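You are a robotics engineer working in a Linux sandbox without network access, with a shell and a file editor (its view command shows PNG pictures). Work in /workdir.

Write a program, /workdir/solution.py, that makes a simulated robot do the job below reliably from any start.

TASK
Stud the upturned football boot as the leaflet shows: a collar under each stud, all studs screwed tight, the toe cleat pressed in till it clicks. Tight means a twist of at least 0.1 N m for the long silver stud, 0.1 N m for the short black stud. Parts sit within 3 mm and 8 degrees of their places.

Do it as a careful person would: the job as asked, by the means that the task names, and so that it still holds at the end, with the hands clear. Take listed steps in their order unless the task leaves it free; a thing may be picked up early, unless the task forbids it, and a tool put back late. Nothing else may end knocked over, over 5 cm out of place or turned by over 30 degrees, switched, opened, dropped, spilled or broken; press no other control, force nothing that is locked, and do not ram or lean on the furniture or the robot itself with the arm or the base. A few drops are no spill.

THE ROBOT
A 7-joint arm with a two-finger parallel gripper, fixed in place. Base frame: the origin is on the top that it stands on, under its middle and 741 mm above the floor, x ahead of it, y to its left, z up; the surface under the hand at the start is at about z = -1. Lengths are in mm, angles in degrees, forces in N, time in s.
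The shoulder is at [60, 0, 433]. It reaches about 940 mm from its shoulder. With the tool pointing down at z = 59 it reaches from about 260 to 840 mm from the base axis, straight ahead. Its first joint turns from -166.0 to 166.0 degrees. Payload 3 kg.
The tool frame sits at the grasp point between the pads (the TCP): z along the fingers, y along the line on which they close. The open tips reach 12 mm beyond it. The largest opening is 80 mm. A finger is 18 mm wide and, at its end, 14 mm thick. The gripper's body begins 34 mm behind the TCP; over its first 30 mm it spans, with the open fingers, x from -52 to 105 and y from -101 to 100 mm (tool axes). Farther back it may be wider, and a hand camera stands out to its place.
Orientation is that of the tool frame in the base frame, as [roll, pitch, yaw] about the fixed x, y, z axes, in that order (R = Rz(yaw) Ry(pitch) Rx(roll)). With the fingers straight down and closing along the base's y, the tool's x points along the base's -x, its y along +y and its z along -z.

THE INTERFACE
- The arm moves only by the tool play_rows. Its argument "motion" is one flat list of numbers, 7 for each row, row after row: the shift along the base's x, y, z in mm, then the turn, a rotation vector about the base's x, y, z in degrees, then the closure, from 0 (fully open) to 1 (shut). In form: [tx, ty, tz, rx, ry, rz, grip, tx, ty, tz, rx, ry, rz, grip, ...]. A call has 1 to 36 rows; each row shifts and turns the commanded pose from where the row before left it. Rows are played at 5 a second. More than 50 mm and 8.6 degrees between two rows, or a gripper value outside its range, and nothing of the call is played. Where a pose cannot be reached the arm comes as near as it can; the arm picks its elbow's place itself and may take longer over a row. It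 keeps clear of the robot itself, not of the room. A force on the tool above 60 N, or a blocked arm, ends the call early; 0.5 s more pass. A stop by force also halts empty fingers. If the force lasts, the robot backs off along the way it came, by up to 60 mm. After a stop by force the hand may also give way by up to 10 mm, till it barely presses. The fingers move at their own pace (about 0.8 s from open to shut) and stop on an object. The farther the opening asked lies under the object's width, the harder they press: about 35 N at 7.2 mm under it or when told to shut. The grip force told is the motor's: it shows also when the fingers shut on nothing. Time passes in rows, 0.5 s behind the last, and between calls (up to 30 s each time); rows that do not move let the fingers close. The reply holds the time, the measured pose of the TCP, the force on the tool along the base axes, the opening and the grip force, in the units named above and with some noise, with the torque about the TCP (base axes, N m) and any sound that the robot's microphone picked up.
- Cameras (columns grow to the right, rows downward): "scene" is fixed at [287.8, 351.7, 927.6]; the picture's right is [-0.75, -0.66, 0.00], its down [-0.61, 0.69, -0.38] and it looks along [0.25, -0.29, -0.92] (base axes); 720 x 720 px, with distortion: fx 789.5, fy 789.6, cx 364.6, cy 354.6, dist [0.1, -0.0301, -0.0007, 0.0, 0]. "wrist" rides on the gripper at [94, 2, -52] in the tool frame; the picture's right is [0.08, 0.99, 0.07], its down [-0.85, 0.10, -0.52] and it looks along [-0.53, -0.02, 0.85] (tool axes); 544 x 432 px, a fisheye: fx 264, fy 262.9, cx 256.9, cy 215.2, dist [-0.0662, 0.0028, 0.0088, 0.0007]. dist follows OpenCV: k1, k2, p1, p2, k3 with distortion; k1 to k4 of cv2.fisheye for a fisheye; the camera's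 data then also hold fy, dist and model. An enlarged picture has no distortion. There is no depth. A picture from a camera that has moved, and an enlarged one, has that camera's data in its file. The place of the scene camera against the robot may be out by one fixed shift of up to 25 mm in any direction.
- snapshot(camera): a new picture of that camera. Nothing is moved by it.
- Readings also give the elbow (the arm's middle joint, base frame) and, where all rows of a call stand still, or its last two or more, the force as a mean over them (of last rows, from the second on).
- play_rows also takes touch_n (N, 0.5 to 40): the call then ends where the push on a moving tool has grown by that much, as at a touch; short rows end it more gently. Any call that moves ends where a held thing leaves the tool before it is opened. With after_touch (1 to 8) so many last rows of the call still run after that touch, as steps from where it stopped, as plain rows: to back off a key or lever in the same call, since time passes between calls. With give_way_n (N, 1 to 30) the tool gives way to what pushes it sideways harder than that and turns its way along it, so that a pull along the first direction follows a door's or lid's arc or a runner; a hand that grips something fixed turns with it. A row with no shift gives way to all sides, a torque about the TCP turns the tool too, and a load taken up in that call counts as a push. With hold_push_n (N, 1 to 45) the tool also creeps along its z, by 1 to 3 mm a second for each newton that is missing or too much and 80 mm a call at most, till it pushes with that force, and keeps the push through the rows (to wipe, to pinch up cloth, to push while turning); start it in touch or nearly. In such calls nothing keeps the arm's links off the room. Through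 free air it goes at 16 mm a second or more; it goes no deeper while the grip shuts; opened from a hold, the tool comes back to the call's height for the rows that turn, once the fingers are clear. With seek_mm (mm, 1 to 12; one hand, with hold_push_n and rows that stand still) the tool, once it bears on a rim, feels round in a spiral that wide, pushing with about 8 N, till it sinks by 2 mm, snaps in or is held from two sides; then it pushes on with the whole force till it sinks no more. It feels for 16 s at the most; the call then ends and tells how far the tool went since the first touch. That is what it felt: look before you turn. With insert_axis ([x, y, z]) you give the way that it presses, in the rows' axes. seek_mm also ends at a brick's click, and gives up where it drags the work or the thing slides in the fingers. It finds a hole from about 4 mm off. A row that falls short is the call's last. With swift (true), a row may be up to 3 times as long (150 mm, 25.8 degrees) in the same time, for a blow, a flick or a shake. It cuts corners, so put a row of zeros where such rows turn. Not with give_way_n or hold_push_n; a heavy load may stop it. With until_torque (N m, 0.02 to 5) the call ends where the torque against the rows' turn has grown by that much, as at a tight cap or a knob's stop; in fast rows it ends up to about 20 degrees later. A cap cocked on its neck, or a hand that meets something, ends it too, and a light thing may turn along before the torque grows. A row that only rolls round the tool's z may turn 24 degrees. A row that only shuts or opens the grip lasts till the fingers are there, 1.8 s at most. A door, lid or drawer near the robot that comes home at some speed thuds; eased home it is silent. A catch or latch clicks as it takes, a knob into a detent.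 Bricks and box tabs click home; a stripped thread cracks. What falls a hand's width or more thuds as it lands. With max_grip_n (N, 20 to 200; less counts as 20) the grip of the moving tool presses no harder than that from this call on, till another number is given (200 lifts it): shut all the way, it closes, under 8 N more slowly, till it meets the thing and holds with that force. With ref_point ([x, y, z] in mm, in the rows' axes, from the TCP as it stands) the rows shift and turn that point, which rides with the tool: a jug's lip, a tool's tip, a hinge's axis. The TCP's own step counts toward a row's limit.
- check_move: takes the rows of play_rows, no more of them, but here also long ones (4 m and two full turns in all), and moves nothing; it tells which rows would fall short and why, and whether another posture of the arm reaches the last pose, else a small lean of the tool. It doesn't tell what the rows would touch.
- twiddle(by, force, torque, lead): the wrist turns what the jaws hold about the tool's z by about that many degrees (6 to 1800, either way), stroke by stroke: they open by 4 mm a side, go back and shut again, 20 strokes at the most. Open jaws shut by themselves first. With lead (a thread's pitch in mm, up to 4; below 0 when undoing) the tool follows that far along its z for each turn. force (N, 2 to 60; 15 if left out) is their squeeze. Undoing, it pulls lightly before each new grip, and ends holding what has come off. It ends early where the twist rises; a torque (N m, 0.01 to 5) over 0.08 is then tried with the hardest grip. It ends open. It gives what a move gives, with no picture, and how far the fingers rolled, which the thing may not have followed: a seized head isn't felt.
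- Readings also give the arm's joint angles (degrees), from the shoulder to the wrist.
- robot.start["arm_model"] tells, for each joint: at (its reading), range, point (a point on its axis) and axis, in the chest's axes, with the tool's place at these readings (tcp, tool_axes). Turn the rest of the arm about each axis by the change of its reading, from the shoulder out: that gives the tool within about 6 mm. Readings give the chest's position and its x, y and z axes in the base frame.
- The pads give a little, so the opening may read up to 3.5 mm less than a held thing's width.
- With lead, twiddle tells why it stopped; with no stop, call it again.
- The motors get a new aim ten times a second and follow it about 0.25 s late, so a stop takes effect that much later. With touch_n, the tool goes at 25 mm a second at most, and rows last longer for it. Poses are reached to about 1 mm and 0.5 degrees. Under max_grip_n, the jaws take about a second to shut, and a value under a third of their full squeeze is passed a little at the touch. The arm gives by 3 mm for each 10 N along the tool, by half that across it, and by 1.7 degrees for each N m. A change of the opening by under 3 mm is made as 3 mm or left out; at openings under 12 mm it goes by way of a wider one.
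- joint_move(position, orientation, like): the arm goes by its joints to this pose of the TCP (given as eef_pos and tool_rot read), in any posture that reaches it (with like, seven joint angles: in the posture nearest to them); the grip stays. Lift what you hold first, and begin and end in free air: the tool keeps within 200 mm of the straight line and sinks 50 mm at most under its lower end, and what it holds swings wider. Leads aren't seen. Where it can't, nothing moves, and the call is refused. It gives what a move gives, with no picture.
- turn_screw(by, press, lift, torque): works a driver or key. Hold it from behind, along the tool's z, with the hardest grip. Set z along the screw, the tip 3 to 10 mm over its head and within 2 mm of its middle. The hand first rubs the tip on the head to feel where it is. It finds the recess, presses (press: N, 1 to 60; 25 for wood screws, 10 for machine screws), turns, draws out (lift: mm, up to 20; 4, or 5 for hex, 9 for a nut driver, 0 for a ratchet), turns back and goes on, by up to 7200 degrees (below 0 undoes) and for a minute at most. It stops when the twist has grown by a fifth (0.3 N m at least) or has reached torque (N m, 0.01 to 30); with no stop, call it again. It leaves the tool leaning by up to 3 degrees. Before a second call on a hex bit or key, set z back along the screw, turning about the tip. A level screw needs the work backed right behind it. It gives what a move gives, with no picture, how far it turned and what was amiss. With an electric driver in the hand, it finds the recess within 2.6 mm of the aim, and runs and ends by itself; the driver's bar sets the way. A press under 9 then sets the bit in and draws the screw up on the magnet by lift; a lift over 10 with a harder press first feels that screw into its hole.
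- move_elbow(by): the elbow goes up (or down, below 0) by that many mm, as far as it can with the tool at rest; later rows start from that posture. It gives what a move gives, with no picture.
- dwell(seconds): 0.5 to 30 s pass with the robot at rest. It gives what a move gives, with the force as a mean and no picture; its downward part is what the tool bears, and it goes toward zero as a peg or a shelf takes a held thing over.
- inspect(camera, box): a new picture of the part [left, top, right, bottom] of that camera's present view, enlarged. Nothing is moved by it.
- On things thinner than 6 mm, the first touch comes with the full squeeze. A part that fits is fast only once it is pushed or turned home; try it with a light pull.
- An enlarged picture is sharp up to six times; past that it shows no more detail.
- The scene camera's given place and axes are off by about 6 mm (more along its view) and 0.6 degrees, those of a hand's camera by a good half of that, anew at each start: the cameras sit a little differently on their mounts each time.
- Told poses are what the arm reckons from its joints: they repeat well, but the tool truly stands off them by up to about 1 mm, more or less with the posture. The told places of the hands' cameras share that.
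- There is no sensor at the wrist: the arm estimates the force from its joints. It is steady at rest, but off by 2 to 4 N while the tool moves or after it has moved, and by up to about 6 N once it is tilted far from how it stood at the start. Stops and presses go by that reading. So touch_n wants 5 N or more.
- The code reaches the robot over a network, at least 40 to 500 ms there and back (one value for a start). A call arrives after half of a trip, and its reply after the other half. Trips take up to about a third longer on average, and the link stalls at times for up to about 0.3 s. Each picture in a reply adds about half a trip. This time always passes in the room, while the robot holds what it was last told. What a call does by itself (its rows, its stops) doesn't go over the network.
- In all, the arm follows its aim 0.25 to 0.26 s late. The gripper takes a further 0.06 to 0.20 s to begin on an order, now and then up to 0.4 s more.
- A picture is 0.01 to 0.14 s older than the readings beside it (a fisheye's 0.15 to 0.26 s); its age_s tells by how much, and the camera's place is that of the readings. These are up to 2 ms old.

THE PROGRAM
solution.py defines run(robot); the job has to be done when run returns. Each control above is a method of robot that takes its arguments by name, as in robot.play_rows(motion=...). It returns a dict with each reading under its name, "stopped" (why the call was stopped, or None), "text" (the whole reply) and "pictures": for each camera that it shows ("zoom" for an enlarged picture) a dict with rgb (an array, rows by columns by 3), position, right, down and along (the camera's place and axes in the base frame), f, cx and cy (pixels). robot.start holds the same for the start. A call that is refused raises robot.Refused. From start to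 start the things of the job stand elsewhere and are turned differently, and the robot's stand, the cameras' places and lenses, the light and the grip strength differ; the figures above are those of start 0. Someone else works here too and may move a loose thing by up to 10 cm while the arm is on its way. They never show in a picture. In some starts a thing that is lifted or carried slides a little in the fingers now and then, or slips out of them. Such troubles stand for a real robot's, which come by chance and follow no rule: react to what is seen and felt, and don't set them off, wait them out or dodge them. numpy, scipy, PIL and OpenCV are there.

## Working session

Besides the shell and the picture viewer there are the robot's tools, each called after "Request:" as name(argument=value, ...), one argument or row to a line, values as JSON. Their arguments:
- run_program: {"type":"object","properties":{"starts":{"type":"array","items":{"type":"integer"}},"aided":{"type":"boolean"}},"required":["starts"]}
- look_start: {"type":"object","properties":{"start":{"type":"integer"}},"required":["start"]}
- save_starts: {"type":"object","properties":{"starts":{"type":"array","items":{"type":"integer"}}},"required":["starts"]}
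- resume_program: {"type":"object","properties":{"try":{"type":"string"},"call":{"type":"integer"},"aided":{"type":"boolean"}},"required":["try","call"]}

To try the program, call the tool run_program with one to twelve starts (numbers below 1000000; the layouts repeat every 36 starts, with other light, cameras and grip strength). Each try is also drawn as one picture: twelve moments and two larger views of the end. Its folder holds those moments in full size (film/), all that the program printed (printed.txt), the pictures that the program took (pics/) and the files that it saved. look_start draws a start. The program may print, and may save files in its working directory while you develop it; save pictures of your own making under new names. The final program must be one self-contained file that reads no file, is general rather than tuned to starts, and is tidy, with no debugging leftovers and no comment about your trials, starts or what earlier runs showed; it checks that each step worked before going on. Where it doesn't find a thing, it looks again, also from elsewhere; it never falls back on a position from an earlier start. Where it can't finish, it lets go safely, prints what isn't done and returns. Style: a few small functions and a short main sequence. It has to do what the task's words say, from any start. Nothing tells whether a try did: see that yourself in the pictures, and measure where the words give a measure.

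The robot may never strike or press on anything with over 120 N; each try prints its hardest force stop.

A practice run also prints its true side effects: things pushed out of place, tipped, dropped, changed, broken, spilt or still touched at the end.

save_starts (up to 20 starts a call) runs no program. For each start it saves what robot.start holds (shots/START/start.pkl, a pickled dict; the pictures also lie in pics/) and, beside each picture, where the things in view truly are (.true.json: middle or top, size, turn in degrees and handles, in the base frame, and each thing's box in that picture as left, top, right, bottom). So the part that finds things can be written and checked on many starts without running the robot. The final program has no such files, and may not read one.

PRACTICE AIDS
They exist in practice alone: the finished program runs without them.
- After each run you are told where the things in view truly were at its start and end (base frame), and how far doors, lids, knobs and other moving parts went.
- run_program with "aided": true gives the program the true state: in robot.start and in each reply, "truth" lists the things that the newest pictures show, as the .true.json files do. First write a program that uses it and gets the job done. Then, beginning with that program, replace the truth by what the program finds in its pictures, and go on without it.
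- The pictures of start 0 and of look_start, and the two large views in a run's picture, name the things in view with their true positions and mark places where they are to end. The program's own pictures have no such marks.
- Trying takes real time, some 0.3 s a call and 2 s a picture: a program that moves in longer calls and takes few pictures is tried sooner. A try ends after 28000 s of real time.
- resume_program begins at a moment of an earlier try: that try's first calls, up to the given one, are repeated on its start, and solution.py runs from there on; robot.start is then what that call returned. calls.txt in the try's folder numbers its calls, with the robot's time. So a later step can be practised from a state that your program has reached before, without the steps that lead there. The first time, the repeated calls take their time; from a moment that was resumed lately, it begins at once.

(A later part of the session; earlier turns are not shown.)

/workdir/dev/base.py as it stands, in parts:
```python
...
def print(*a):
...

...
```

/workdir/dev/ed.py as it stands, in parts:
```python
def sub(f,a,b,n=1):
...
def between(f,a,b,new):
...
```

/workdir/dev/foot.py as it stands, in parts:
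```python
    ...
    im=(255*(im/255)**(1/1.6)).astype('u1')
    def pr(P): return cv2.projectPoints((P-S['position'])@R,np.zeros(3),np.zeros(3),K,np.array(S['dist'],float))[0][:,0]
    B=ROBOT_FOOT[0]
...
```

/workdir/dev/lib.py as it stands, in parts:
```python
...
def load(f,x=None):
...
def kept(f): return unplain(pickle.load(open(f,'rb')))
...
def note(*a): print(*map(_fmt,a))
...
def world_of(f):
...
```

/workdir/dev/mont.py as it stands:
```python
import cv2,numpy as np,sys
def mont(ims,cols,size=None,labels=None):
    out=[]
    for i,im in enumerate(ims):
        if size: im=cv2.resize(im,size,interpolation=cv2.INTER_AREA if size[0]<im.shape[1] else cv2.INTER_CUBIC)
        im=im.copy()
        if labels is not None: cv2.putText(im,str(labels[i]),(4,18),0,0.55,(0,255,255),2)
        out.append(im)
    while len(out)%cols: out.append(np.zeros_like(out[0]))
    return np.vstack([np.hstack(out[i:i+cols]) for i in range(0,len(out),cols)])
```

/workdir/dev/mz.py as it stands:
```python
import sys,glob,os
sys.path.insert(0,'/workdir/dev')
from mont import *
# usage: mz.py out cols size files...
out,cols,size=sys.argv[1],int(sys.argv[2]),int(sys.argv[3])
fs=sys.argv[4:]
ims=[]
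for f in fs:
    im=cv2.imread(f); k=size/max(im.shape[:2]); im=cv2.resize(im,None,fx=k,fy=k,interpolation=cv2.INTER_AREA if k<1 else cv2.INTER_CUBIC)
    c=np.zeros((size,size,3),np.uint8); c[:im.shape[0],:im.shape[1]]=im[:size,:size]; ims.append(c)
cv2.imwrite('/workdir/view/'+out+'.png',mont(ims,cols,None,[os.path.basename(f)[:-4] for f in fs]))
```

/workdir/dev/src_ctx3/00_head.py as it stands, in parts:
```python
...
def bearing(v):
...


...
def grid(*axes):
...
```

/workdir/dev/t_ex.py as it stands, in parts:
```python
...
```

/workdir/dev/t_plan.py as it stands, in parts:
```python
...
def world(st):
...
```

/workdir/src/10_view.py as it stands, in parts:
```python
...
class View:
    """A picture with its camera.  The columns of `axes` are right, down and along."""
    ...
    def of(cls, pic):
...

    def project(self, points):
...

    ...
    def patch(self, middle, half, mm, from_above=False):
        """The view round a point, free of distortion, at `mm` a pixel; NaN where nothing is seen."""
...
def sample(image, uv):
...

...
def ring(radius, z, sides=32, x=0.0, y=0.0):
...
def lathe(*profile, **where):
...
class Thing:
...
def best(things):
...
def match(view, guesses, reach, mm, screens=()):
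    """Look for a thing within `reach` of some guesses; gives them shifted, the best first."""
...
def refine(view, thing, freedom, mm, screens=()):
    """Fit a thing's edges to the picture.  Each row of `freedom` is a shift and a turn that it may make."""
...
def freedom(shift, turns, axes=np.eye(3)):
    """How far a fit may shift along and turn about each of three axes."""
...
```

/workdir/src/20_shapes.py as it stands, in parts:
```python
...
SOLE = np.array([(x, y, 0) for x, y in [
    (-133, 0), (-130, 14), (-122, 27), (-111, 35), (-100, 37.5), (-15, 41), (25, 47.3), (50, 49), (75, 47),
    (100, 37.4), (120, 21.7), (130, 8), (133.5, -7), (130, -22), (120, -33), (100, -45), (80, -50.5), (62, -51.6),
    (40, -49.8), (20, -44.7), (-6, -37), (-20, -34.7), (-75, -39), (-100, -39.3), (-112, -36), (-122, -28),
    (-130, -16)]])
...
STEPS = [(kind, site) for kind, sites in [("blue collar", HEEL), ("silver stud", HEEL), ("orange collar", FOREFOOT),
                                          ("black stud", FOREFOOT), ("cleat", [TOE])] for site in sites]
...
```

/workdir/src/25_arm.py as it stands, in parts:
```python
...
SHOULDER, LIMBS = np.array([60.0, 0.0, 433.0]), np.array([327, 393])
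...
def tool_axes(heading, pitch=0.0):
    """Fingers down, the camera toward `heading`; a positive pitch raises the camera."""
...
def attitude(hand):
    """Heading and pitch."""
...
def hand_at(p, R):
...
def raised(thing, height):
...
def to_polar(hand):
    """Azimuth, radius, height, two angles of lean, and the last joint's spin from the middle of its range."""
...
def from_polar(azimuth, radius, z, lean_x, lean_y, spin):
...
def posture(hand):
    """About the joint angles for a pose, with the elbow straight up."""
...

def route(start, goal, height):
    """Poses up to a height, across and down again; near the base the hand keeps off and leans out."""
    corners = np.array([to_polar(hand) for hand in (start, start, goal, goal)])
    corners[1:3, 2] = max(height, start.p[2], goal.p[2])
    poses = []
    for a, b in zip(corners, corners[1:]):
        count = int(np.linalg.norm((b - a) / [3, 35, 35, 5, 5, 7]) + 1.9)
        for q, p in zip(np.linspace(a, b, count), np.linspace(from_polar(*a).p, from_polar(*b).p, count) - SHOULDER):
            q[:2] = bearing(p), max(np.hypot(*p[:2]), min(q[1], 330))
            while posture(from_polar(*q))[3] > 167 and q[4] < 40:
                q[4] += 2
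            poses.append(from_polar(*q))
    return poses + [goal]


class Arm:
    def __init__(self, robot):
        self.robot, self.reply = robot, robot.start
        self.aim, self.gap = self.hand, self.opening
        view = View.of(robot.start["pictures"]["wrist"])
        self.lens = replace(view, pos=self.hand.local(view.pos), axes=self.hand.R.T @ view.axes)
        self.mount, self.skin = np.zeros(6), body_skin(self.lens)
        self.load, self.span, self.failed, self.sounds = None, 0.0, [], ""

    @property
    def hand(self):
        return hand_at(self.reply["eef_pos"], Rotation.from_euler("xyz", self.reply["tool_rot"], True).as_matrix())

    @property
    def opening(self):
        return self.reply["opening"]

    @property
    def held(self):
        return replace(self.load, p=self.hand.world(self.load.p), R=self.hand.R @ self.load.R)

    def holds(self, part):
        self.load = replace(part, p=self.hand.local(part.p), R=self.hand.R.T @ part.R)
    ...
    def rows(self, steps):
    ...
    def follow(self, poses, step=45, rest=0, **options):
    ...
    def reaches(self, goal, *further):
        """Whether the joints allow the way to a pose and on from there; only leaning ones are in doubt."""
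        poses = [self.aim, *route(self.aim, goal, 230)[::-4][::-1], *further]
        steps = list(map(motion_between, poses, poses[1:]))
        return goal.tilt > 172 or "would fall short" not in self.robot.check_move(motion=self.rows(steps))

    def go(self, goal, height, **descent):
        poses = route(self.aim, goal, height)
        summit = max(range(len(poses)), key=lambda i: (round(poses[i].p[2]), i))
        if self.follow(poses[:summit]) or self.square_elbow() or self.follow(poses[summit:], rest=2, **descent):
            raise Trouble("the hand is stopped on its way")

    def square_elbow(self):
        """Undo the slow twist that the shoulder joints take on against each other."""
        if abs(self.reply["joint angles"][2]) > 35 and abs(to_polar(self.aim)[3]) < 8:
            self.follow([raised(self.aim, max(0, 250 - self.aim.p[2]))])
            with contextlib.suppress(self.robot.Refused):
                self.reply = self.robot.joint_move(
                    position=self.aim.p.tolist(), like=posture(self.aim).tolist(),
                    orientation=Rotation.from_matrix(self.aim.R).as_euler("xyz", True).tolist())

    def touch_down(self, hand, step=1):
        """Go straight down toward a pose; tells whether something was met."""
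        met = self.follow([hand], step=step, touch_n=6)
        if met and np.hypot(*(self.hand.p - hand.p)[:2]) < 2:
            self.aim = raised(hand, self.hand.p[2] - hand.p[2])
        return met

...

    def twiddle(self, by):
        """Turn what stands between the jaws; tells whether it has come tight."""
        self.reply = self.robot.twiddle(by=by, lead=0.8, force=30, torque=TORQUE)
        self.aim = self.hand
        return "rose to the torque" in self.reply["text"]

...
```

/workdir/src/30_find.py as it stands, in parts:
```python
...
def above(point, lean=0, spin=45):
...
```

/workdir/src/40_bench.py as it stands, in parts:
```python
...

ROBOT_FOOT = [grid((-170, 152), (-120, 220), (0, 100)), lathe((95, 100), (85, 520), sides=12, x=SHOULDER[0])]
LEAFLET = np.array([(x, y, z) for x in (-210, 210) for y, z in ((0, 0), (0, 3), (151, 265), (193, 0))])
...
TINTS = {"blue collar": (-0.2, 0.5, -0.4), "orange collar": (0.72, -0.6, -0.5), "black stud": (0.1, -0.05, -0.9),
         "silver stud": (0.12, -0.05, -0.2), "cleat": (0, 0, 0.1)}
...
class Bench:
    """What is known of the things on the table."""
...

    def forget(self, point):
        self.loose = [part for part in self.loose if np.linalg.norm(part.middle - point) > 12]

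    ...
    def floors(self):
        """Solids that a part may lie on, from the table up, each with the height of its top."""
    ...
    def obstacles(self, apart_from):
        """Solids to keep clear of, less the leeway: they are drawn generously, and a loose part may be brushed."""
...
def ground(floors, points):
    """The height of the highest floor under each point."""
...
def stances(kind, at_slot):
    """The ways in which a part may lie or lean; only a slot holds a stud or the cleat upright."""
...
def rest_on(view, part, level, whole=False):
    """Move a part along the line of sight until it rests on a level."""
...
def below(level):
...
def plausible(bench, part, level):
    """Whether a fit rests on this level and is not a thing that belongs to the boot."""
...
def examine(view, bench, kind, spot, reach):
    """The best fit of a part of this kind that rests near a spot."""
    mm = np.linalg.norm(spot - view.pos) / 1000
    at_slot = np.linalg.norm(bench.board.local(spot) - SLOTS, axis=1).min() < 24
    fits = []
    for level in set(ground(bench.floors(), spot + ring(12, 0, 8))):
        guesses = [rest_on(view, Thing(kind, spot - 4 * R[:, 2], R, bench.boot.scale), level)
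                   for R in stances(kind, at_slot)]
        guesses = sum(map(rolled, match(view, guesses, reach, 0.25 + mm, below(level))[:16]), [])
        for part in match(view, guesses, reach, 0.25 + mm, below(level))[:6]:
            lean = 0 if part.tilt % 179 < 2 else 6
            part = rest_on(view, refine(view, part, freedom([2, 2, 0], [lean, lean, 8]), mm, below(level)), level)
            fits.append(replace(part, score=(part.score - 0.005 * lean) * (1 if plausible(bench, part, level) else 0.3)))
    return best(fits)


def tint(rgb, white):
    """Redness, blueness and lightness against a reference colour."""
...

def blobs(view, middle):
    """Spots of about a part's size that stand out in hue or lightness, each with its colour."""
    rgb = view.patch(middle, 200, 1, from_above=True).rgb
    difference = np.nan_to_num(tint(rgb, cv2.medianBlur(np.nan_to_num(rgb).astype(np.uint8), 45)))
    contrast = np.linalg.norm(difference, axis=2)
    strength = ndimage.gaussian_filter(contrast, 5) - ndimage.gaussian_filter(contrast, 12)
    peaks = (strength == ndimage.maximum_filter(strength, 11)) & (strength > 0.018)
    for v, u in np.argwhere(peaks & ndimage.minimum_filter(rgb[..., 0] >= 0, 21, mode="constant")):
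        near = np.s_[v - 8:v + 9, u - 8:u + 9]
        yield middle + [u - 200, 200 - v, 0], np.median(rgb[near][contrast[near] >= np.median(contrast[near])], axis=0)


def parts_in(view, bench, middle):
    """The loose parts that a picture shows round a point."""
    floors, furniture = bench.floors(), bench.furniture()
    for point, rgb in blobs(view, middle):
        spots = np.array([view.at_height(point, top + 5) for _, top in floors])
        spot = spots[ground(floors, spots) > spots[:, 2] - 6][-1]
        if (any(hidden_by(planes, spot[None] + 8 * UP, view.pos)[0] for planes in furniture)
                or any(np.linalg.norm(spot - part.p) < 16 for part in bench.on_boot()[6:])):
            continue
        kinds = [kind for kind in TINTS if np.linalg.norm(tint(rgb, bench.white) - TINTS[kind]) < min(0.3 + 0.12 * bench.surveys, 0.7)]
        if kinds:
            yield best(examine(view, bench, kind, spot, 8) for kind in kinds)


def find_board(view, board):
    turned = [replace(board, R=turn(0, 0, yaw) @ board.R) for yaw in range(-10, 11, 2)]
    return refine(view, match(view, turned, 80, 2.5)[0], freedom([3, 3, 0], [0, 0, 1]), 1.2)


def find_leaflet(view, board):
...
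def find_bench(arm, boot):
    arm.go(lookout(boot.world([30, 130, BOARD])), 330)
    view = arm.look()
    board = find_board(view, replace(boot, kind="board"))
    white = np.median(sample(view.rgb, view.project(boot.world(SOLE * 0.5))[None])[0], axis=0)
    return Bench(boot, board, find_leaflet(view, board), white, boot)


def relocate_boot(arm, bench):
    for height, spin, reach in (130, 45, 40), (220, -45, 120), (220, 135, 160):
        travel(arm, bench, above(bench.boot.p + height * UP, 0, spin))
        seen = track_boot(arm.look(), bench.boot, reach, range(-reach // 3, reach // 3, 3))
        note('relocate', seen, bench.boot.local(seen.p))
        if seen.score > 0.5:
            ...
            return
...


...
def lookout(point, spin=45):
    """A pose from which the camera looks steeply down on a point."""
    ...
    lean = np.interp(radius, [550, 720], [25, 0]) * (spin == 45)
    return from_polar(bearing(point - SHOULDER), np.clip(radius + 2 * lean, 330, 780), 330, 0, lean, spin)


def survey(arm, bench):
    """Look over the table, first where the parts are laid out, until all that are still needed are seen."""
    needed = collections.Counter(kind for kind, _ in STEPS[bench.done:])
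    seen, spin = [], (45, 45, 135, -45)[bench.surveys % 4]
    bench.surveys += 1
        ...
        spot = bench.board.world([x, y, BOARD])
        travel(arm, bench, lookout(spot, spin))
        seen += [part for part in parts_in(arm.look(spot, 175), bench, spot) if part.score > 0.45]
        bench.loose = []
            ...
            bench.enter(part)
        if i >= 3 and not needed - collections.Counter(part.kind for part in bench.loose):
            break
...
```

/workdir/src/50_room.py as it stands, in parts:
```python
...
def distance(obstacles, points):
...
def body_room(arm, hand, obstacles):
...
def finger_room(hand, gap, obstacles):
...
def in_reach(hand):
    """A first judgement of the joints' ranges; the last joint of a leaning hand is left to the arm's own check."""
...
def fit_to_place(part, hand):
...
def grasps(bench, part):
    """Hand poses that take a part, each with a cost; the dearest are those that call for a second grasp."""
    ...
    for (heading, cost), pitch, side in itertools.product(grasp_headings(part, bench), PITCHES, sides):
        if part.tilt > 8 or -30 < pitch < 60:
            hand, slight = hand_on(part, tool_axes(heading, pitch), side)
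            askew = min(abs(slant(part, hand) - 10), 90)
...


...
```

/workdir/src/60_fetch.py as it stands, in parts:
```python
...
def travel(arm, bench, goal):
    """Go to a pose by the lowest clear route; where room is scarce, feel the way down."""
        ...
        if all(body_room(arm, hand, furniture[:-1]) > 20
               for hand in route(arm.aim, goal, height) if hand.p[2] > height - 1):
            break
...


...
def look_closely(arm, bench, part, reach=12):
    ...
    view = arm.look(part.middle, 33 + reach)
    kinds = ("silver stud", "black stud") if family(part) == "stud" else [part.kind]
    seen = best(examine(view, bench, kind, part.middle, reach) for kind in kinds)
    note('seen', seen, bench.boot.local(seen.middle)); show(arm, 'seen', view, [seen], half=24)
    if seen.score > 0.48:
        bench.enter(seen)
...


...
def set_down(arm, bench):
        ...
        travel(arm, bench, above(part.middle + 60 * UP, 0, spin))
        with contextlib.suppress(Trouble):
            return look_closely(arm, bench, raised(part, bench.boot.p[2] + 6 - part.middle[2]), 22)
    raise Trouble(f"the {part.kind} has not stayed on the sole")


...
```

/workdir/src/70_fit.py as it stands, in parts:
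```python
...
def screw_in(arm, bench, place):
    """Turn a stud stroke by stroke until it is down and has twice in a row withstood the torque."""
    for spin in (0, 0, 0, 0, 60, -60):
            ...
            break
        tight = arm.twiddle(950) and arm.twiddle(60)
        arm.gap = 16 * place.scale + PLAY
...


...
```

View /workdir/view/a.png

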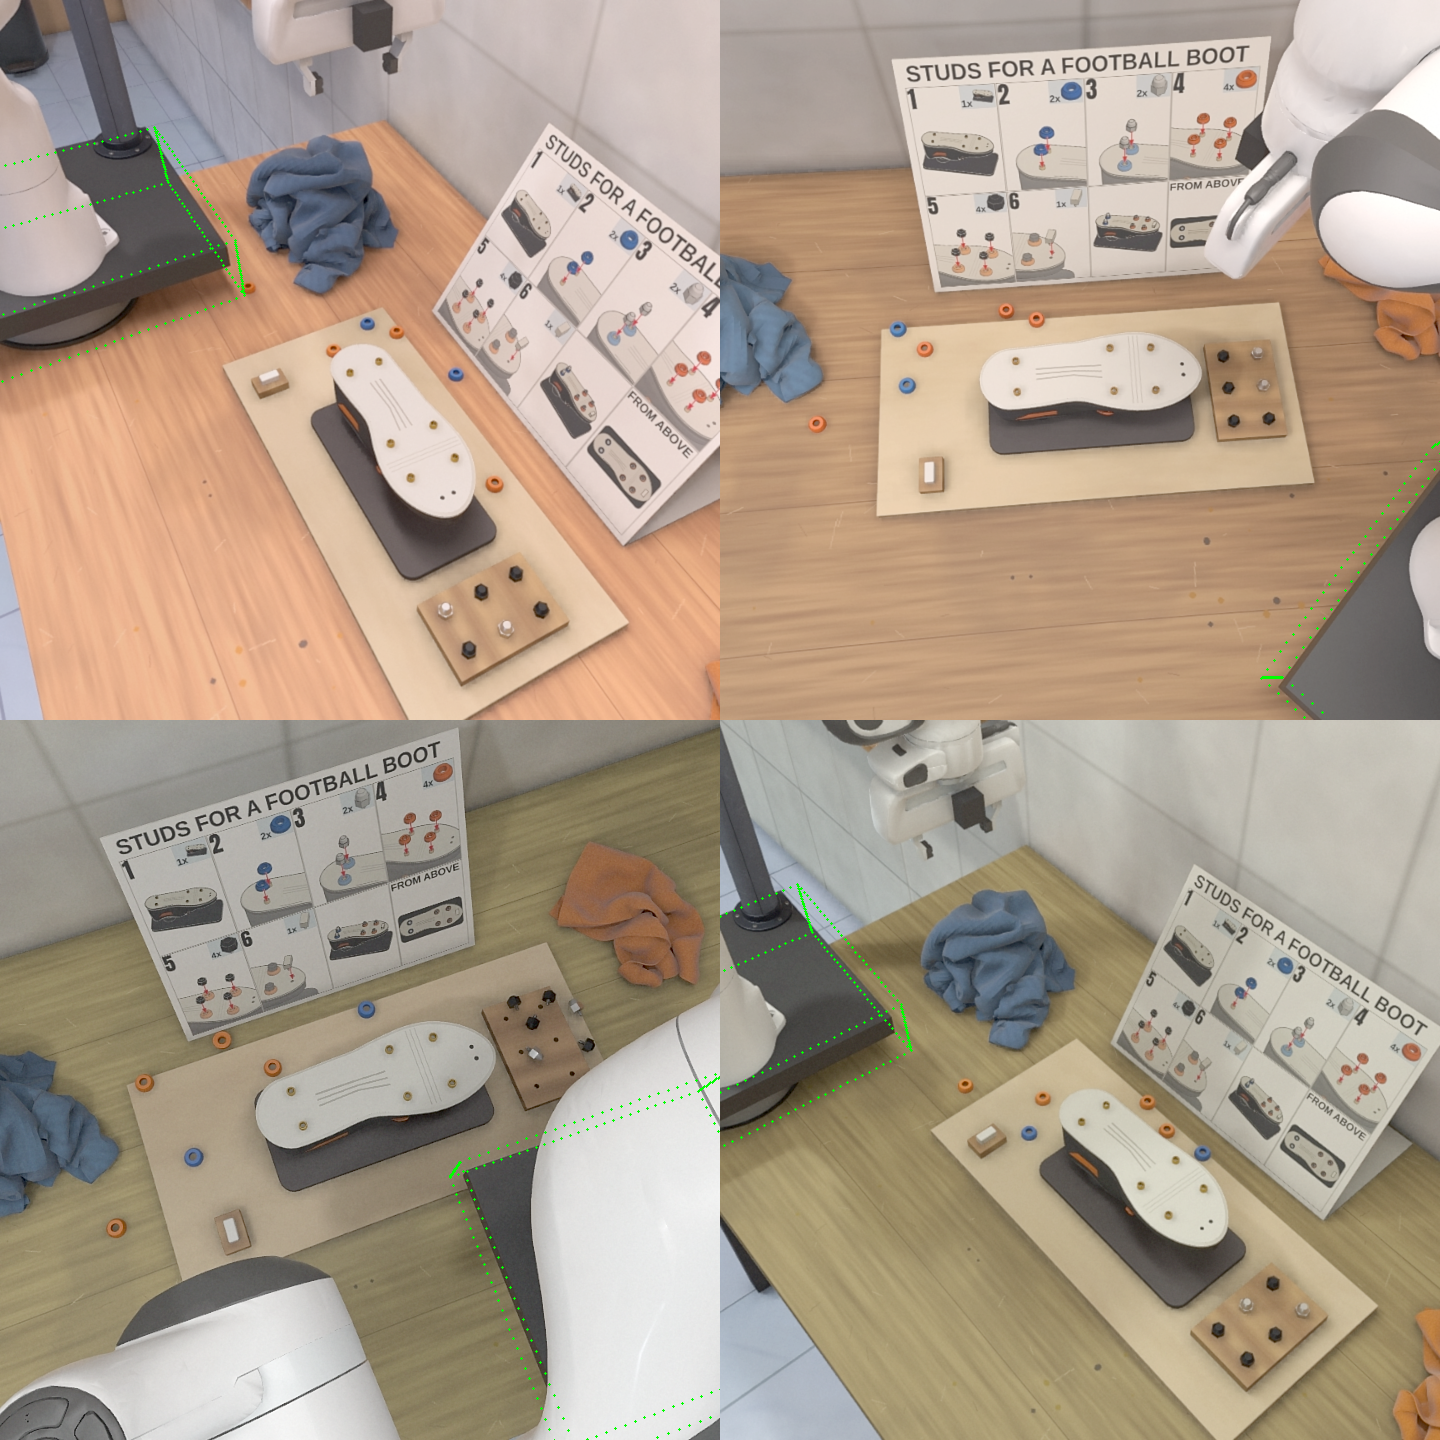

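```bash
cd /workdir/dev && ls ../runs/028_start9/state* ../runs/028_start9/bench* | tr '\n' ' '; cat > x9.py <<'E'
from lib import *
arm,bench=world_of(glob.glob('/workdir/runs/028_start9/state07*')[0])
p=[p for p in bench.loose if p.kind=='orange collar'][0]; note(p)
ob=bench.obstacles(p.middle); rows=[]
for c,h,g in grasps(bench,p):
    f=finger_room(h,g,ob); b=body_room(arm,h,ob); hd,pi=attitude(h); s=distance(ob,h.world(arm.skin))
    if s>0: rows.append((round(hd),round(pi),round(f,1),round(b,1),round(s,1),posture(h).round(),in_reach(h)))
for r in sorted(rows,key=lambda r:-r[5][5])[:40]: print(*r)
E
python3 x9.py
```

```text
../runs/028_start9/bench171.pkl ../runs/028_start9/bench360.pkl ../runs/028_start9/bench407.pkl ../runs/028_start9/bench465.pkl ../runs/028_start9/bench51.pkl ../runs/028_start9/bench516.pkl ../runs/028_start9/state01_77.pkl ../runs/028_start9/state02_102.pkl ../runs/028_start9/state03_159.pkl ../runs/028_start9/state04_222.pkl ../runs/028_start9/state05_250.pkl ../runs/028_start9/state06_292.pkl ../runs/028_start9/state07_317.pkl <orange collar [122.4  242.55  -7.53] yaw 2.3 tilt 0.0 s 0.9422 sc 0.97>
246 45 -0.1 1.2 1.2 [ 75.  44.   0. 140.   0.  41.  10.] True
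238 45 -2.7 2.9 2.9 [ 75.  44.   0. 140.   0.  39.  17.] True
231 45 -4.8 2.9 2.9 [ 75.  44.   0. 141.   0.  36.  25.] True
223 45 -6.0 2.9 2.9 [ 75.  44.   0. 142.   0.  32.  32.] True
216 45 -6.9 1.6 1.6 [ 75.  44.   0. 143.   0.  28.  39.] True
223 40 -6.1 1.2 1.2 [ 75.  42.   0. 146.   0.  26.  32.] True
```

```bash
cd /workdir/dev && cat > x10.py <<'E'
from lib import *
ims=[];C=np.array([152,220,100.])
for run in ('028_start9','028_start7'):
    arm,bench=world_of(glob.glob(f'/workdir/runs/{run}/state04*')[0]); c=[]
    for f in sorted(glob.glob(f'/workdir/runs/{run}/pics/*.json')):
        d=json.load(open(f))
        if 'position' not in d or 'scene' in f: continue
        d['rgb']=None
        if 'dist' in d: d['dist']=np.array(d['dist'])
        v=View.of(d); u=v.project(C)
        if np.all(abs(u/v.centre-1)<.8) and np.linalg.norm(v.pos-C)<420 and all(np.linalg.norm(v.pos-p)>70 for p in c):
            c.append(v.pos); v=load(f[:-5]+'.png',arm.mount); p=v.patch(C-[0,0,15],60,120/300); im=(255*(np.nan_to_num(p.rgb)/255)**(1/2)).astype('u1')[:300,:300,::-1].copy()
            for a,b in itertools.combinations(ROBOT_FOOT[0],2):
                if (a!=b).sum()==1:
                    for u in p.project(np.linspace(a,b,int(np.linalg.norm(a-b)/10)+1)): cv2.circle(im,tuple(int(x) for x in u),1,(0,255,0),-1)
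            cv2.putText(im,str(v.pos.round()),(3,15),0,.45,(0,255,255)); ims.append(im)
print(len(ims)); cv2.imwrite('/workdir/view/a.png',mont(ims[:12],4,None,['']*12))
E
python3 x10.py
```

```text
14
```

View /workdir/view/a.png

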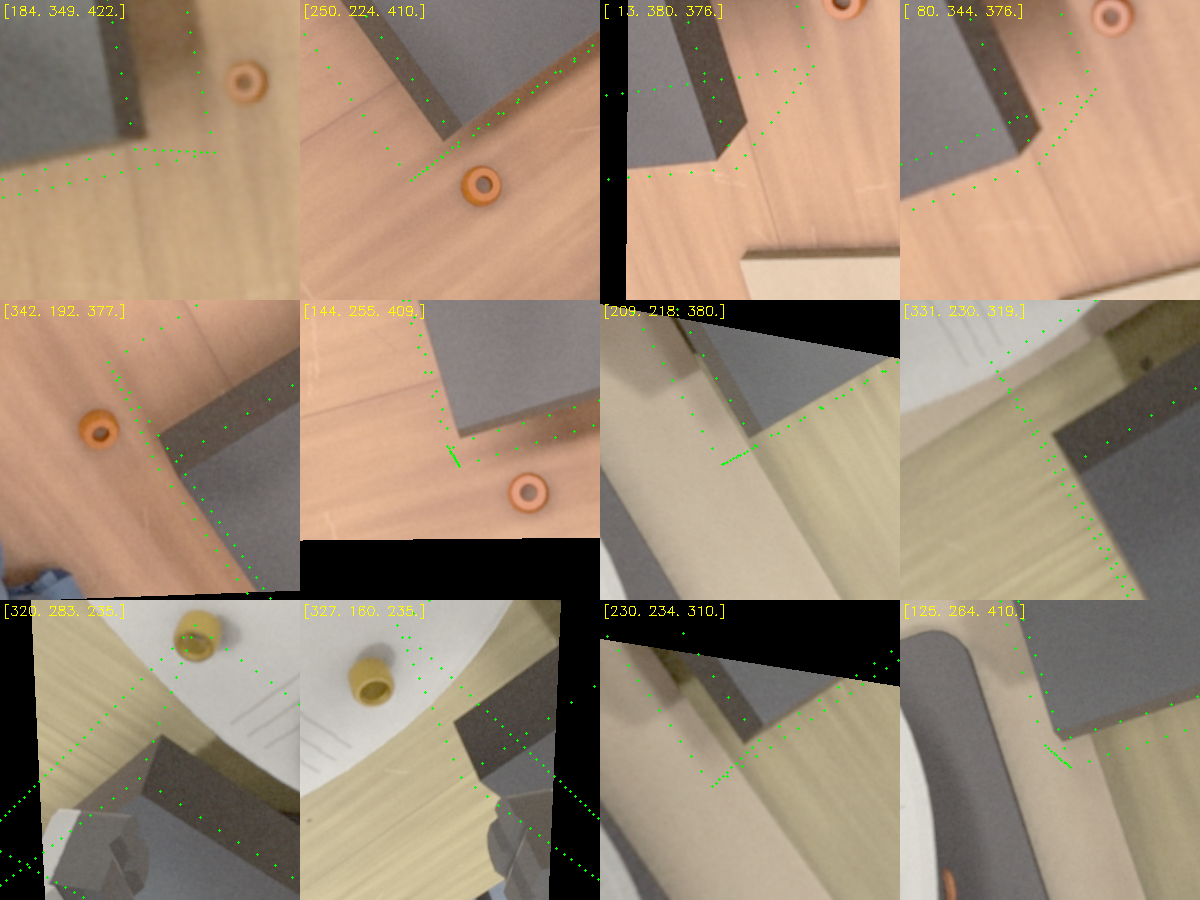

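```bash
cd /workdir/dev && sed -i 's/^ims=\[\];/PS=[];ims=[];/; s/ims.append(im)/ims.append(im); PS.append(p)/' x10.py && cat >> x10.py <<'E'
for U in ([(119,140),(163,122),(116,160),(120,156),(181,174),(159,130)],[(147,136),(144,141),(147,121),(141,129),(159,135)]):
    r=least_squares(lambda x:np.ravel([p.project(x)-u for p,u in zip(PS,U)]),C); print(r.x,abs(r.fun).max())
r=least_squares(lambda x:np.ravel([p.project(x)-u for p,u in zip(PS[6:],[(162,132),(181,174),(141,193),(180,180),(164,126),(159,135)])]),C); print(r.x,abs(r.fun).max())
E
python3 x10.py
```

```text
14
[146.38 214.58 102.08] 2.16782508714104
[145.89 214.55  69.9 ] 3.2336465066286166
[146.7  216.03 101.15] 3.9478463292012975
```

```bash
cd /workdir && cat dev/ed.py && cat > dev/e9.py <<'E'
from ed import *
sub('25_arm','''def route(start, goal, height):
    """Poses up to a height, across and down again; near the base the hand keeps off and leans out."""
    corners = np.array([to_polar(hand) for hand in (start, start, goal, goal)])
    corners[1:3, 2] = max(height, start.p[2], goal.p[2])
''','''def route(arm, goal, height):
    """Poses up to a height, across and down again; near the base the hand keeps off and leans out."""
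    corners = np.array([to_polar(hand) for hand in (arm.aim, arm.aim, goal, goal)])
    corners[1:3, 2] = max(height, arm.aim.p[2], goal.p[2])
    corners[:2, 5] += 360 * round((arm.joints[6] + 45 - corners[0, 5]) / 360)
''')
sub('25_arm','route(self.aim, goal, 230)','route(self, goal, 230)')
sub('25_arm','route(self.aim, goal, height)','route(self, goal, height)')
sub('60_fetch','route(arm.aim, goal, height)','route(arm, goal, height)')
sub('25_arm','''    @property
    def held(self):''','''    @property
    def joints(self):
        return self.reply["joint angles"]

    @property
    def held(self):''')
sub('25_arm','self.square_elbow() or','self.square_elbow(self.aim) or')
between('25_arm','    def square_elbow(self):','    def touch_down','''    def square_elbow(self, pose):
        """If the shoulder joints have twisted against each other, take a plain posture in free air over a pose."""
        if abs(self.joints[2]) > 35 and abs(to_polar(pose)[3]) < 8:
            clear, pose = (raised(hand, max(0, 250 - hand.p[2])) for hand in (self.aim, pose))
            with contextlib.suppress(Trouble):
                self.follow([clear])
            if self.hand.p[2] > 200:
                with contextlib.suppress(self.robot.Refused):
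                    angles = Rotation.from_matrix(pose.R).as_euler("xyz", True)
                    self.reply, self.aim = self.robot.joint_move(
                        position=pose.p.tolist(), orientation=angles.tolist(), like=posture(pose).tolist()), pose

''')
sub('25_arm','def twiddle(self, by):','def twiddle(self):')
sub('25_arm','twiddle(by=by,','twiddle(by=950,')
sub('70_fit','arm.twiddle(950) and arm.twiddle(60)','arm.twiddle()')
sub('70_fit','until it is down and has twice in a row withstood the torque','until it withstands the torque and is seen to be down')
sub('80_main','''    relocate_boot(arm, bench)
    if arm.load and regrasp:''','''    arm.square_elbow(above(bench.boot.p))
    relocate_boot(arm, bench)
    if arm.load and regrasp and not (arm.load.kind == "cleat" and fit_to_place(arm.held, arm.hand)):''')
sub('40_bench','grid((-170, 152), (-120, 220), (0, 100))','grid((-170, 147), (-116, 216), (55, 102))')
sub('50_room','''        if part.tilt > 8 or -30 < pitch < 60:
''','''        if part.tilt > 8 or fit_to_place(part, hand_at(part.p, tool_axes(heading, pitch))):
''')
between('40_bench','    fits = []\n    for level in set(','    return best(fits)','''    fits = []
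    for level in set(ground(bench.floors(), spot + ring(12, 0, 8))):
        screens = below(level) + [planes for planes, top in bench.floors()[:4] if top > level]
        guesses = [rest_on(view, Thing(kind, spot - 4 * R[:, 2], R, bench.boot.scale), level)
                   for R in stances(kind, at_slot)]
        guesses = sum(map(rolled, match(view, guesses, reach, 0.25 + mm, screens[:1])[:16]), [])
        for part in match(view, guesses, reach, 0.25 + mm, screens)[:6]:
            lean = 0 if part.tilt % 179 < 2 else 6
            part = rest_on(view, refine(view, part, freedom([2, 2, 0], [lean, lean, 8]), mm, screens), level)
            fits.append(replace(part, score=(part.score - 0.005 * lean) * (1 if plausible(bench, part, level) else 0.3)))
''')
sub('40_bench','''    def forget(self, point):''','''    def needed(self):
        return collections.Counter(kind for kind, _ in STEPS[self.done:])

    def forget(self, point):''')
between('40_bench','        kinds = [kind for kind in TINTS','def find_board','''        off = {kind: np.linalg.norm(tint(rgb, bench.white) - TINTS[kind]) for kind in bench.needed()}
        fits = [examine(view, bench, kind, spot, 8) for kind in off if off[kind] < min(0.3 + 0.12 * bench.surveys, 0.7)]
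        if fits:
            yield max(fits, key=lambda fit: fit.score - 0.3 * off[fit.kind])


''')
sub('40_bench','''    needed = collections.Counter(kind for kind, _ in STEPS[bench.done:])
''','')
sub('40_bench','not needed - coll','not bench.needed() - coll')
sub('40_bench','''        travel(arm, bench, lookout(spot, spin))
''','''        with contextlib.suppress(Trouble):
            travel(arm, bench, lookout(spot, spin))
''')
sub('40_bench','from_polar(bearing(point - SHOULDER), np.clip(radius','from_polar(np.clip(bearing(point - SHOULDER), -105, 105), np.clip(radius')
E
cp -r src /tmp/src_028; cd dev && python3 e9.py && python3 t_ex.py /workdir/runs/028_start7/f0726_seen.pkl /workdir/runs/028_start7/f0806_seen.pkl
```

```text
def sub(f,a,b,n=1):
    f='/workdir/src/'+f; s=open(f).read(); assert a in s,(f,a); open(f,'w').write(s.replace(a,b,n))
def between(f,a,b,new):
    f='/workdir/src/'+f; s=open(f).read(); i=s.index(a); j=s.index(b,i) if b else len(s); open(f,'w').write(s[:i]+new+s[j:])Traceback (most recent call last):
  File "/workdir/dev/e9.py", line 2, in <module>
    sub('25_arm','''def route(start, goal, height):
    ~~~^^^^^^^^^^^^^^^^^^^^^^^^^^^^^^^^^^^^^^^^^^^^
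        """Poses up to a height, across and down again; near the base the hand keeps off and leans out."""
        ^^^^^^^^^^^^^^^^^^^^^^^^^^^^^^^^^^^^^^^^^^^^^^^^^^^^^^^^^^^^^^^^^^^^^^^^^^^^^^^^^^^^^^^^^^^^^^^^^^
    ...<6 lines>...
        corners[:2, 5] += 360 * round((arm.joints[6] + 45 - corners[0, 5]) / 360)
        ^^^^^^^^^^^^^^^^^^^^^^^^^^^^^^^^^^^^^^^^^^^^^^^^^^^^^^^^^^^^^^^^^^^^^^^^^
    ''')
    ^^^^
  File "/workdir/dev/ed.py", line 2, in sub
    f='/workdir/src/'+f; s=open(f).read(); assert a in s,(f,a); open(f,'w').write(s.replace(a,b,n))
                           ~~~~^^^
FileNotFoundError: [Errno 2] No such file or directory: '/workdir/src/25_arm'
```

```bash
cd /workdir/dev && sed -i "s#f='/workdir/src/'+f;#f='/workdir/src/'+f.replace('.py','')+'.py';#" ed.py && python3 e9.py && python3 t_ex.py /workdir/runs/028_start7/f0726_seen.pkl /workdir/runs/028_start7/f0806_seen.pkl
```

```text
runs/028_start7/f0726_seen.pkl <orange collar [431.33 444.5    3.82] yaw 0.9 tilt 180.0 s 1.0800 sc 0.69> 0.34
runs/028_start7/f0806_seen.pkl <orange collar [430.86 444.66   3.82] yaw 0.5 tilt 180.0 s 1.0800 sc 0.69> 0.33
```

```bash
cd /workdir/dev && cat > t_reg.py <<'E'
from lib import *
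import re
num=lambda b:int(re.findall(r'\d+',b)[-1]); N=0
for d in sorted(glob.glob(f'/workdir/runs/{sys.argv[1]}_*')):
  for f in sorted(glob.glob(d+'/f0[0-7]*_seen.pkl')):
    D=kept(f); n=num(f); t=D['things'][0]
    if t.score<.5: continue
    bs=[b for b in glob.glob(d+'/state*.pkl') if num(b)>=n] or [max(glob.glob(d+'/bench*.pkl'),key=num)]
    arm,bench=world_of(min(bs,key=num)); N+=1
    p=examine(D['view'],bench,t.kind,t.middle,12)
    if np.linalg.norm(p.p-t.p)>.7 or abs(p.score-t.score)>.12: note(f[-28:],t,p)
print(N)
E
OMP_NUM_THREADS=1 python3 t_reg.py 028 | sed "s/ s [01]\.[0-9]*//g"
```

```text
s/028_start11/f0326_seen.pkl <orange collar [656.97 263.98  -6.33] yaw -1.2 tilt 0.0 sc 0.65> <orange collar [656.98 263.99  -6.33] yaw -1.2 tilt 0.0 sc 0.86>
s/028_start12/f0637_seen.pkl <cleat [696.71 -20.91  21.31] yaw 94.4 tilt 0.0 sc 0.66> <cleat [696.39 -20.25  21.31] yaw 92.2 tilt 0.0 sc 0.79>
s/028_start17/f0631_seen.pkl <cleat [ 452.52 -138.17  129.11] yaw -104.8 tilt 59.1 sc 0.51> <cleat [ 450.14 -147.61  131.59] yaw 79.9 tilt 88.9 sc 0.57>
s/028_start22/f0339_seen.pkl <orange collar [243.48 266.61  -1.86] yaw 2.4 tilt 0.0 sc 0.67> <orange collar [243.5  266.61  -1.86] yaw 0.8 tilt 0.0 sc 0.90>
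s/028_start29/f0565_seen.pkl <cleat [ 591.75 -237.33   26.95] yaw 88.7 tilt 0.0 sc 0.54> <cleat [ 592.67 -237.33   26.95] yaw 86.8 tilt 0.0 sc 0.77>
ns/028_start3/f0270_seen.pkl <orange collar [309.96 402.69  -0.22] yaw -3.4 tilt 180.0 sc 0.53> <orange collar [309.96 402.71  -0.22] yaw -3.1 tilt 180.0 sc 0.75>
s/028_start31/f0179_seen.pkl <black stud [ 224.9  -146.16   18.73] yaw 18.8 tilt 0.0 sc 0.56> <black stud [ 225.23 -145.1    18.73] yaw 44.6 tilt 0.0 sc 0.43>
s/028_start31/f0341_seen.pkl <orange collar [ 433.43 -331.92   -6.45] yaw 3.2 tilt 0.0 sc 0.67> <orange collar [ 433.44 -331.94   -6.45] yaw 3.6 tilt 0.0 sc 0.82>
s/028_start33/f0514_seen.pkl <cleat [314.53 189.74  21.71] yaw 101.1 tilt 0.0 sc 0.64> <cleat [315.5  189.93  21.71] yaw 95.4 tilt 0.0 sc 0.71>
ns/028_start7/f0193_seen.pkl <silver stud [309.36 -24.02  17.46] yaw 102.4 tilt 91.2 sc 0.55> <silver stud [310.1  -23.37  17.27] yaw 96.3 tilt 89.5 sc 0.60>
ns/028_start7/f0366_seen.pkl <silver stud [238.79 314.44 138.24] yaw -137.1 tilt 89.8 sc 0.54> <silver stud [241.68 346.09 146.39] yaw -13.4 tilt 180.0 sc 0.18>
ns/028_start7/f0726_seen.pkl <orange collar [429.71 444.42   0.08] yaw 118.1 tilt 24.2 sc 0.54> <orange collar [431.3  444.51   3.82] yaw 0.5 tilt 180.0 sc 0.68>
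163
```

```bash
cd /workdir && grep -B1 -h "TROUBLE the \(silver\|black\|blue\|orange\).* is not where" runs/028_start{9,12,17,31,20,29}/log.txt | grep seen | sed "s/ s [01]\.[0-9]*//g" | head -20; python3 dev/mz.py a 4 300 runs/028_start9/f0113_seen.png runs/028_start12/f0198_seen.png runs/028_start17/f0165_seen.png runs/028_start31/f0179_seen.png runs/028_start7/f0223_seen.png runs/028_start7/f0395_seen.png runs/028_start17/f0090_seen.png runs/028_start17/f0115_seen.png runs/028_start20/f0263_seen.png runs/028_start29/f0217_seen.png runs/028_start21/f0121_site.png runs/028_start21/f0119_held.png
```

```text
seen <black stud [696.36 261.96  16.49] yaw 28.0 tilt 0.0 sc 0.74> [184.24   2.24 -94.5 ]
seen <orange collar [141.65 410.5    0.87] yaw 178.4 tilt 52.2 sc 0.16> [-407.64  176.48 -112.63]
seen <silver stud [ 526.93 -117.71  127.06] yaw 167.3 tilt 92.4 sc 0.43> [-35.86 -15.05   8.72]
seen <blue collar [ 797.82 -348.96    0.6 ] yaw -149.9 tilt 51.9 sc 0.26> [-371.22  117.2  -112.64]
seen <blue collar [ 376.53 -364.96   12.95] yaw 149.5 tilt 52.3 sc -0.02> [  34.38  169.11 -100.61]
seen <black stud [ 228.8  -164.6    17.63] yaw 41.8 tilt 0.0 sc 0.88> [184.26 -20.83 -94.5 ]
seen <black stud [ 224.9  -146.16   18.73] yaw 18.8 tilt 0.0 sc 0.56> [229.76 -19.96 -94.5 ]
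seen <orange collar [315.02 685.97   2.93] yaw -89.8 tilt 52.3 sc 0.07> [-314.8     0.5  -112.61]
seen <orange collar [ 518.06 -462.83   25.33] yaw 150.4 tilt 127.5 sc -0.13> [-155.63  151.04 -102.44]
```

View /workdir/view/a.png

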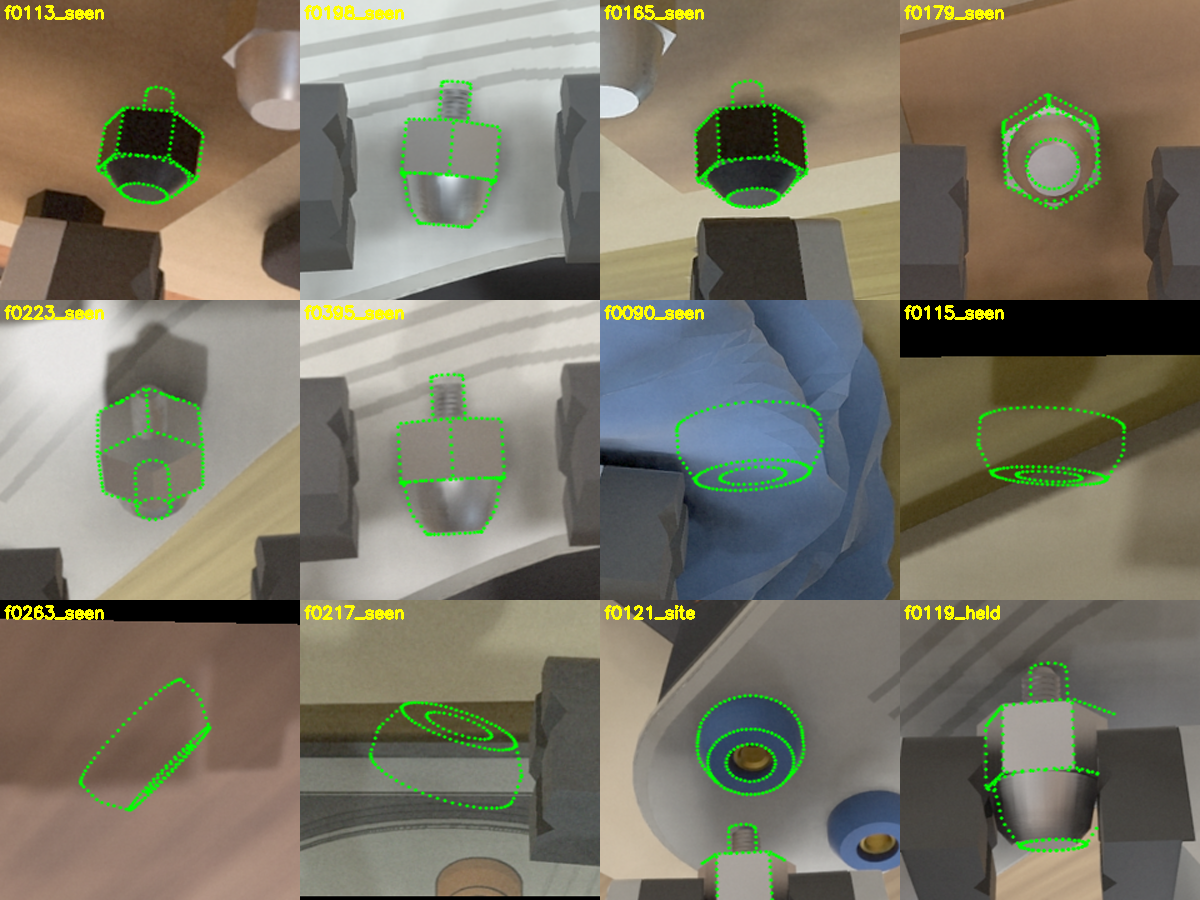

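```bash
cd /workdir/dev && cat > t_tint.py <<'E'
from lib import *
import re
num=lambda b:int(re.findall(r'\d+',b)[-1]); N=0
for d in sorted(glob.glob(f'/workdir/runs/028_*')+glob.glob(f'/workdir/runs/020_*')):
  arm,bench=world_of(min(glob.glob(d+'/bench*.pkl'),key=num)); out=collections.defaultdict(list)
  for f in sorted(glob.glob(d+'/f0[0-7]*_seen.pkl')):
    D=kept(f); t=D['things'][0]; v=D['view']
    if t.score<.42 or 'stud' not in t.kind: continue
    rgb=np.median(sample(v.rgb,v.project(t.world(lathe((4,3),(4,8),sides=12)))[None])[0],axis=0)
    out[t.kind[:3]].append(round(float(tint(rgb,bench.white)[2]),2))
  print(d[-11:],bench.white,dict(out))
E
OMP_NUM_THREADS=1 python3 t_tint.py
```

```text
/020_start0 [203. 220. 216.] {'sil': [-0.33, -0.42], 'bla': [-0.88, -0.89, -0.96, -1.01]}
020_start17 [212. 203. 213.] {'sil': [-0.36, -0.32], 'bla': [-0.89, -0.87, -0.87, -0.87]}
020_start20 [222. 241. 228.] {'sil': [-0.45]}
020_start22 [208. 199. 183.] {'sil': [-0.25]}
/020_start3 [206. 193. 177.] {}
020_start33 [221. 218. 215.] {'sil': [-0.18, -0.18], 'bla': [-0.73, -0.71, -0.62, -0.73, -0.73, -0.77, -0.68, -0.74, -0.77, -0.82, -0.74, -0.74, -0.69, -0.73, -0.69, -0.67, -0.62, -0.71, -0.69, -0.8, -0.7, -0.8, -0.76, -0.83, -0.75, -0.67, -0.65, -0.73, -0.72, -0.74, -0.76, -0.63, -0.63, -0.78, -0.65, -0.63, -0.71, -0.64, -0.64, -0.75, -0.65, -0.73, -0.7, -0.77, -0.69, -0.67, -0.71, -0.7, -0.68]}
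/020_start7 [200. 201. 185.] {}
/020_start9 [187. 180. 153.] {'sil': [-0.3, -0.29]}
028_start11 [218. 233. 221.] {'sil': [-0.41, -0.28], 'bla': [-0.89, -0.86, -0.86, -0.93]}
028_start12 [206. 215. 220.] {'sil': [-0.35, -0.36, -0.38, -0.28, -0.2], 'bla': [-0.83, -0.86, -1.03, -0.76]}
028_start17 [215. 205. 214.] {'bla': [-0.94, -0.87, -0.82, -0.92, -0.85], 'sil': [-0.3, -0.34]}
028_start20 [221. 241. 228.] {'sil': [-0.45, -0.41], 'bla': [-0.85, -0.88, -0.88, -0.94]}
028_start21 [193. 191. 197.] {'sil': [-0.33]}
028_start22 [208. 199. 183.] {'sil': [-0.26, -0.25], 'bla': [-0.74, -0.8, -0.76, -0.74]}
028_start29 [253. 247. 233.] {'sil': [-0.43, -0.41], 'bla': [-0.82, -0.89, -0.88, -1.0]}
/028_start3 [205. 192. 177.] {'sil': [-0.29, -0.26], 'bla': [-0.8, -0.76, -0.71, -0.68, -0.9]}
028_start31 [192. 188. 179.] {'sil': [-0.3, -0.25], 'bla': [-0.24, -0.86, -0.86, -0.9, -0.84]}
028_start33 [222. 219. 216.] {'sil': [-0.16, -0.16], 'bla': [-0.7, -0.62, -0.79, -0.73, -0.64, -0.83, -0.67]}
/028_start7 [200. 201. 183.] {'sil': [0.06, -0.27, -0.28, -0.42, -0.31, -0.36, -0.28, -0.28, -0.28], 'bla': [-0.35, -1.02]}
/028_start9 [188. 181. 154.] {'bla': [-0.92], 'sil': [-0.31, -0.25]}
```

```bash
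cd /workdir/dev && cat > e9.py <<'E'
from ed import *
sub('40_bench','''def blobs(view, middle):''','''def colour_at(view, points):
    return np.median(sample(view.rgb, view.project(points)[None])[0], axis=0)


def recognise(view, bench, kinds, spot, reach):
    """The best fit among some kinds; which kind a stud is, its lightness tells."""
    part = best(examine(view, bench, kind, spot, reach) for kind in kinds)
    if "stud" not in part.kind:
        return part
    lightness = tint(colour_at(view, part.world(ring(4, 6))), bench.white)[2]
    kind = "silver stud" if lightness > -0.53 else "black stud"
    return part if kind == part.kind else examine(view, bench, kind, spot, reach)


def blobs(view, middle):''')
between('40_bench','        off = {kind:','def find_board','''        latitude = min(0.3 + 0.12 * bench.surveys, 0.7)
        kinds = [kind for kind in bench.needed() if np.linalg.norm(tint(rgb, bench.white) - TINTS[kind]) < latitude]
        if kinds:
            yield recognise(view, bench, kinds, spot, 8)


''')
sub('40_bench','''    white = np.median(sample(view.rgb, view.project(boot.world(SOLE * 0.5))[None])[0], axis=0)
    return Bench(boot, board, find_leaflet(view, board), white, boot)''','''    return Bench(boot, board, find_leaflet(view, board), colour_at(view, boot.world(SOLE * 0.5)), boot)''')
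between('60_fetch','    kinds = ("silver stud", "black stud") if','    note(','''    seen = recognise(view, bench, [part.kind], part.middle, reach)
''')
sub('60_fetch','''    if seen.score > 0.48:''','''    as_before = np.linalg.norm(seen.middle - part.middle) < 3 and seen.R[:, 2] @ part.R[:, 2] > 0.95
    if seen.score > (0.38 if as_before else 0.48):''')
E
python3 e9.py; ls ../runs/028_start9/pics | sed -n '20,36p' | tr '\n' ' '; ls ../shots/9 ../shots/9/pics; head -c 600 ../shots/9/pics/*scene*.true.json; grep -n "#3[0-9] \|#4[0-9] \|#5[01] " ../runs/028_start9/log.txt | cut -c1-30 | tr '\n' ' '
```

```text
028_zoom.png 035_zoom.json 035_zoom.png 038_zoom.json 038_zoom.png 042_zoom.json 042_zoom.png 050_wrist.json 050_wrist.png 054_zoom.json 054_zoom.png 058_zoom.json 058_zoom.png 062_zoom.json 062_zoom.png 066_zoom.json 066_zoom.png ../shots/9:
pics
start.pkl

../shots/9/pics:
000_scene.json
000_scene.png
000_scene.true.json
000_wrist.json
000_wrist.png
000_wrist.true.json
{"time_s": 0.0, "things": [{"name": "blue stud collar", "centre": [285.0, 357.0, 8.0], "size": [21.0, 21.0, 8.0], "yaw": -160.0, "tilt": 0, "foot_top_z": [4.0, 11.0], "box": [360, 317, 375, 331]}, {"name": "blue stud collar", "centre": [417.0, 420.0, -4.0], "size": [21.0, 21.0, 8.0], "yaw": -87.0, "tilt": 0, "foot_top_z": [-7.0, 0.0], "box": [448, 368, 464, 382]}, {"name": "orange stud collar", "centre": [320.0, 384.0, 8.0], "size": [21.0, 21.0, 8.0], "yaw": 124.0, "tilt": 0, "foot_top_z": [4.0, 11.0], "box": [389, 326, 404, 340]}, {"name": "orange stud collar", "centre": [308.0, 292.0, 8.0], 30:  #30 inspect 31:  #31 play16  t 60.90 [578. 32:  #32 play3  t 62.10 [578.6 33:  #33 inspect 35:  #34 play5  t 64.90 [493.8 36:  #35 play5  t 66.50 [494.3 37:  #36 play32 {'touch_n': 6} 39:  #37 play15  t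 75.30 [576. 40:  #38 play3  t 76.50 [576.2 41:  #39 snapshot 44:  #40 play3  t 79.60 [575.1 45:  #41 play3  t 80.80 [575.9 46:  #42 inspect 47:  #43 play10  t 103.50 [723 48:  #44 play3  t 104.70 [723. 49:  #45 inspect 50:  #46 play17  t 136.70 [337 51:  #47 play3  t 137.90 [337. 52:  #48 inspect 53:  #49 play8  t 155.10 [290. 54:  #50 play3  t 156.30 [290. 55:  #51 inspect 
```

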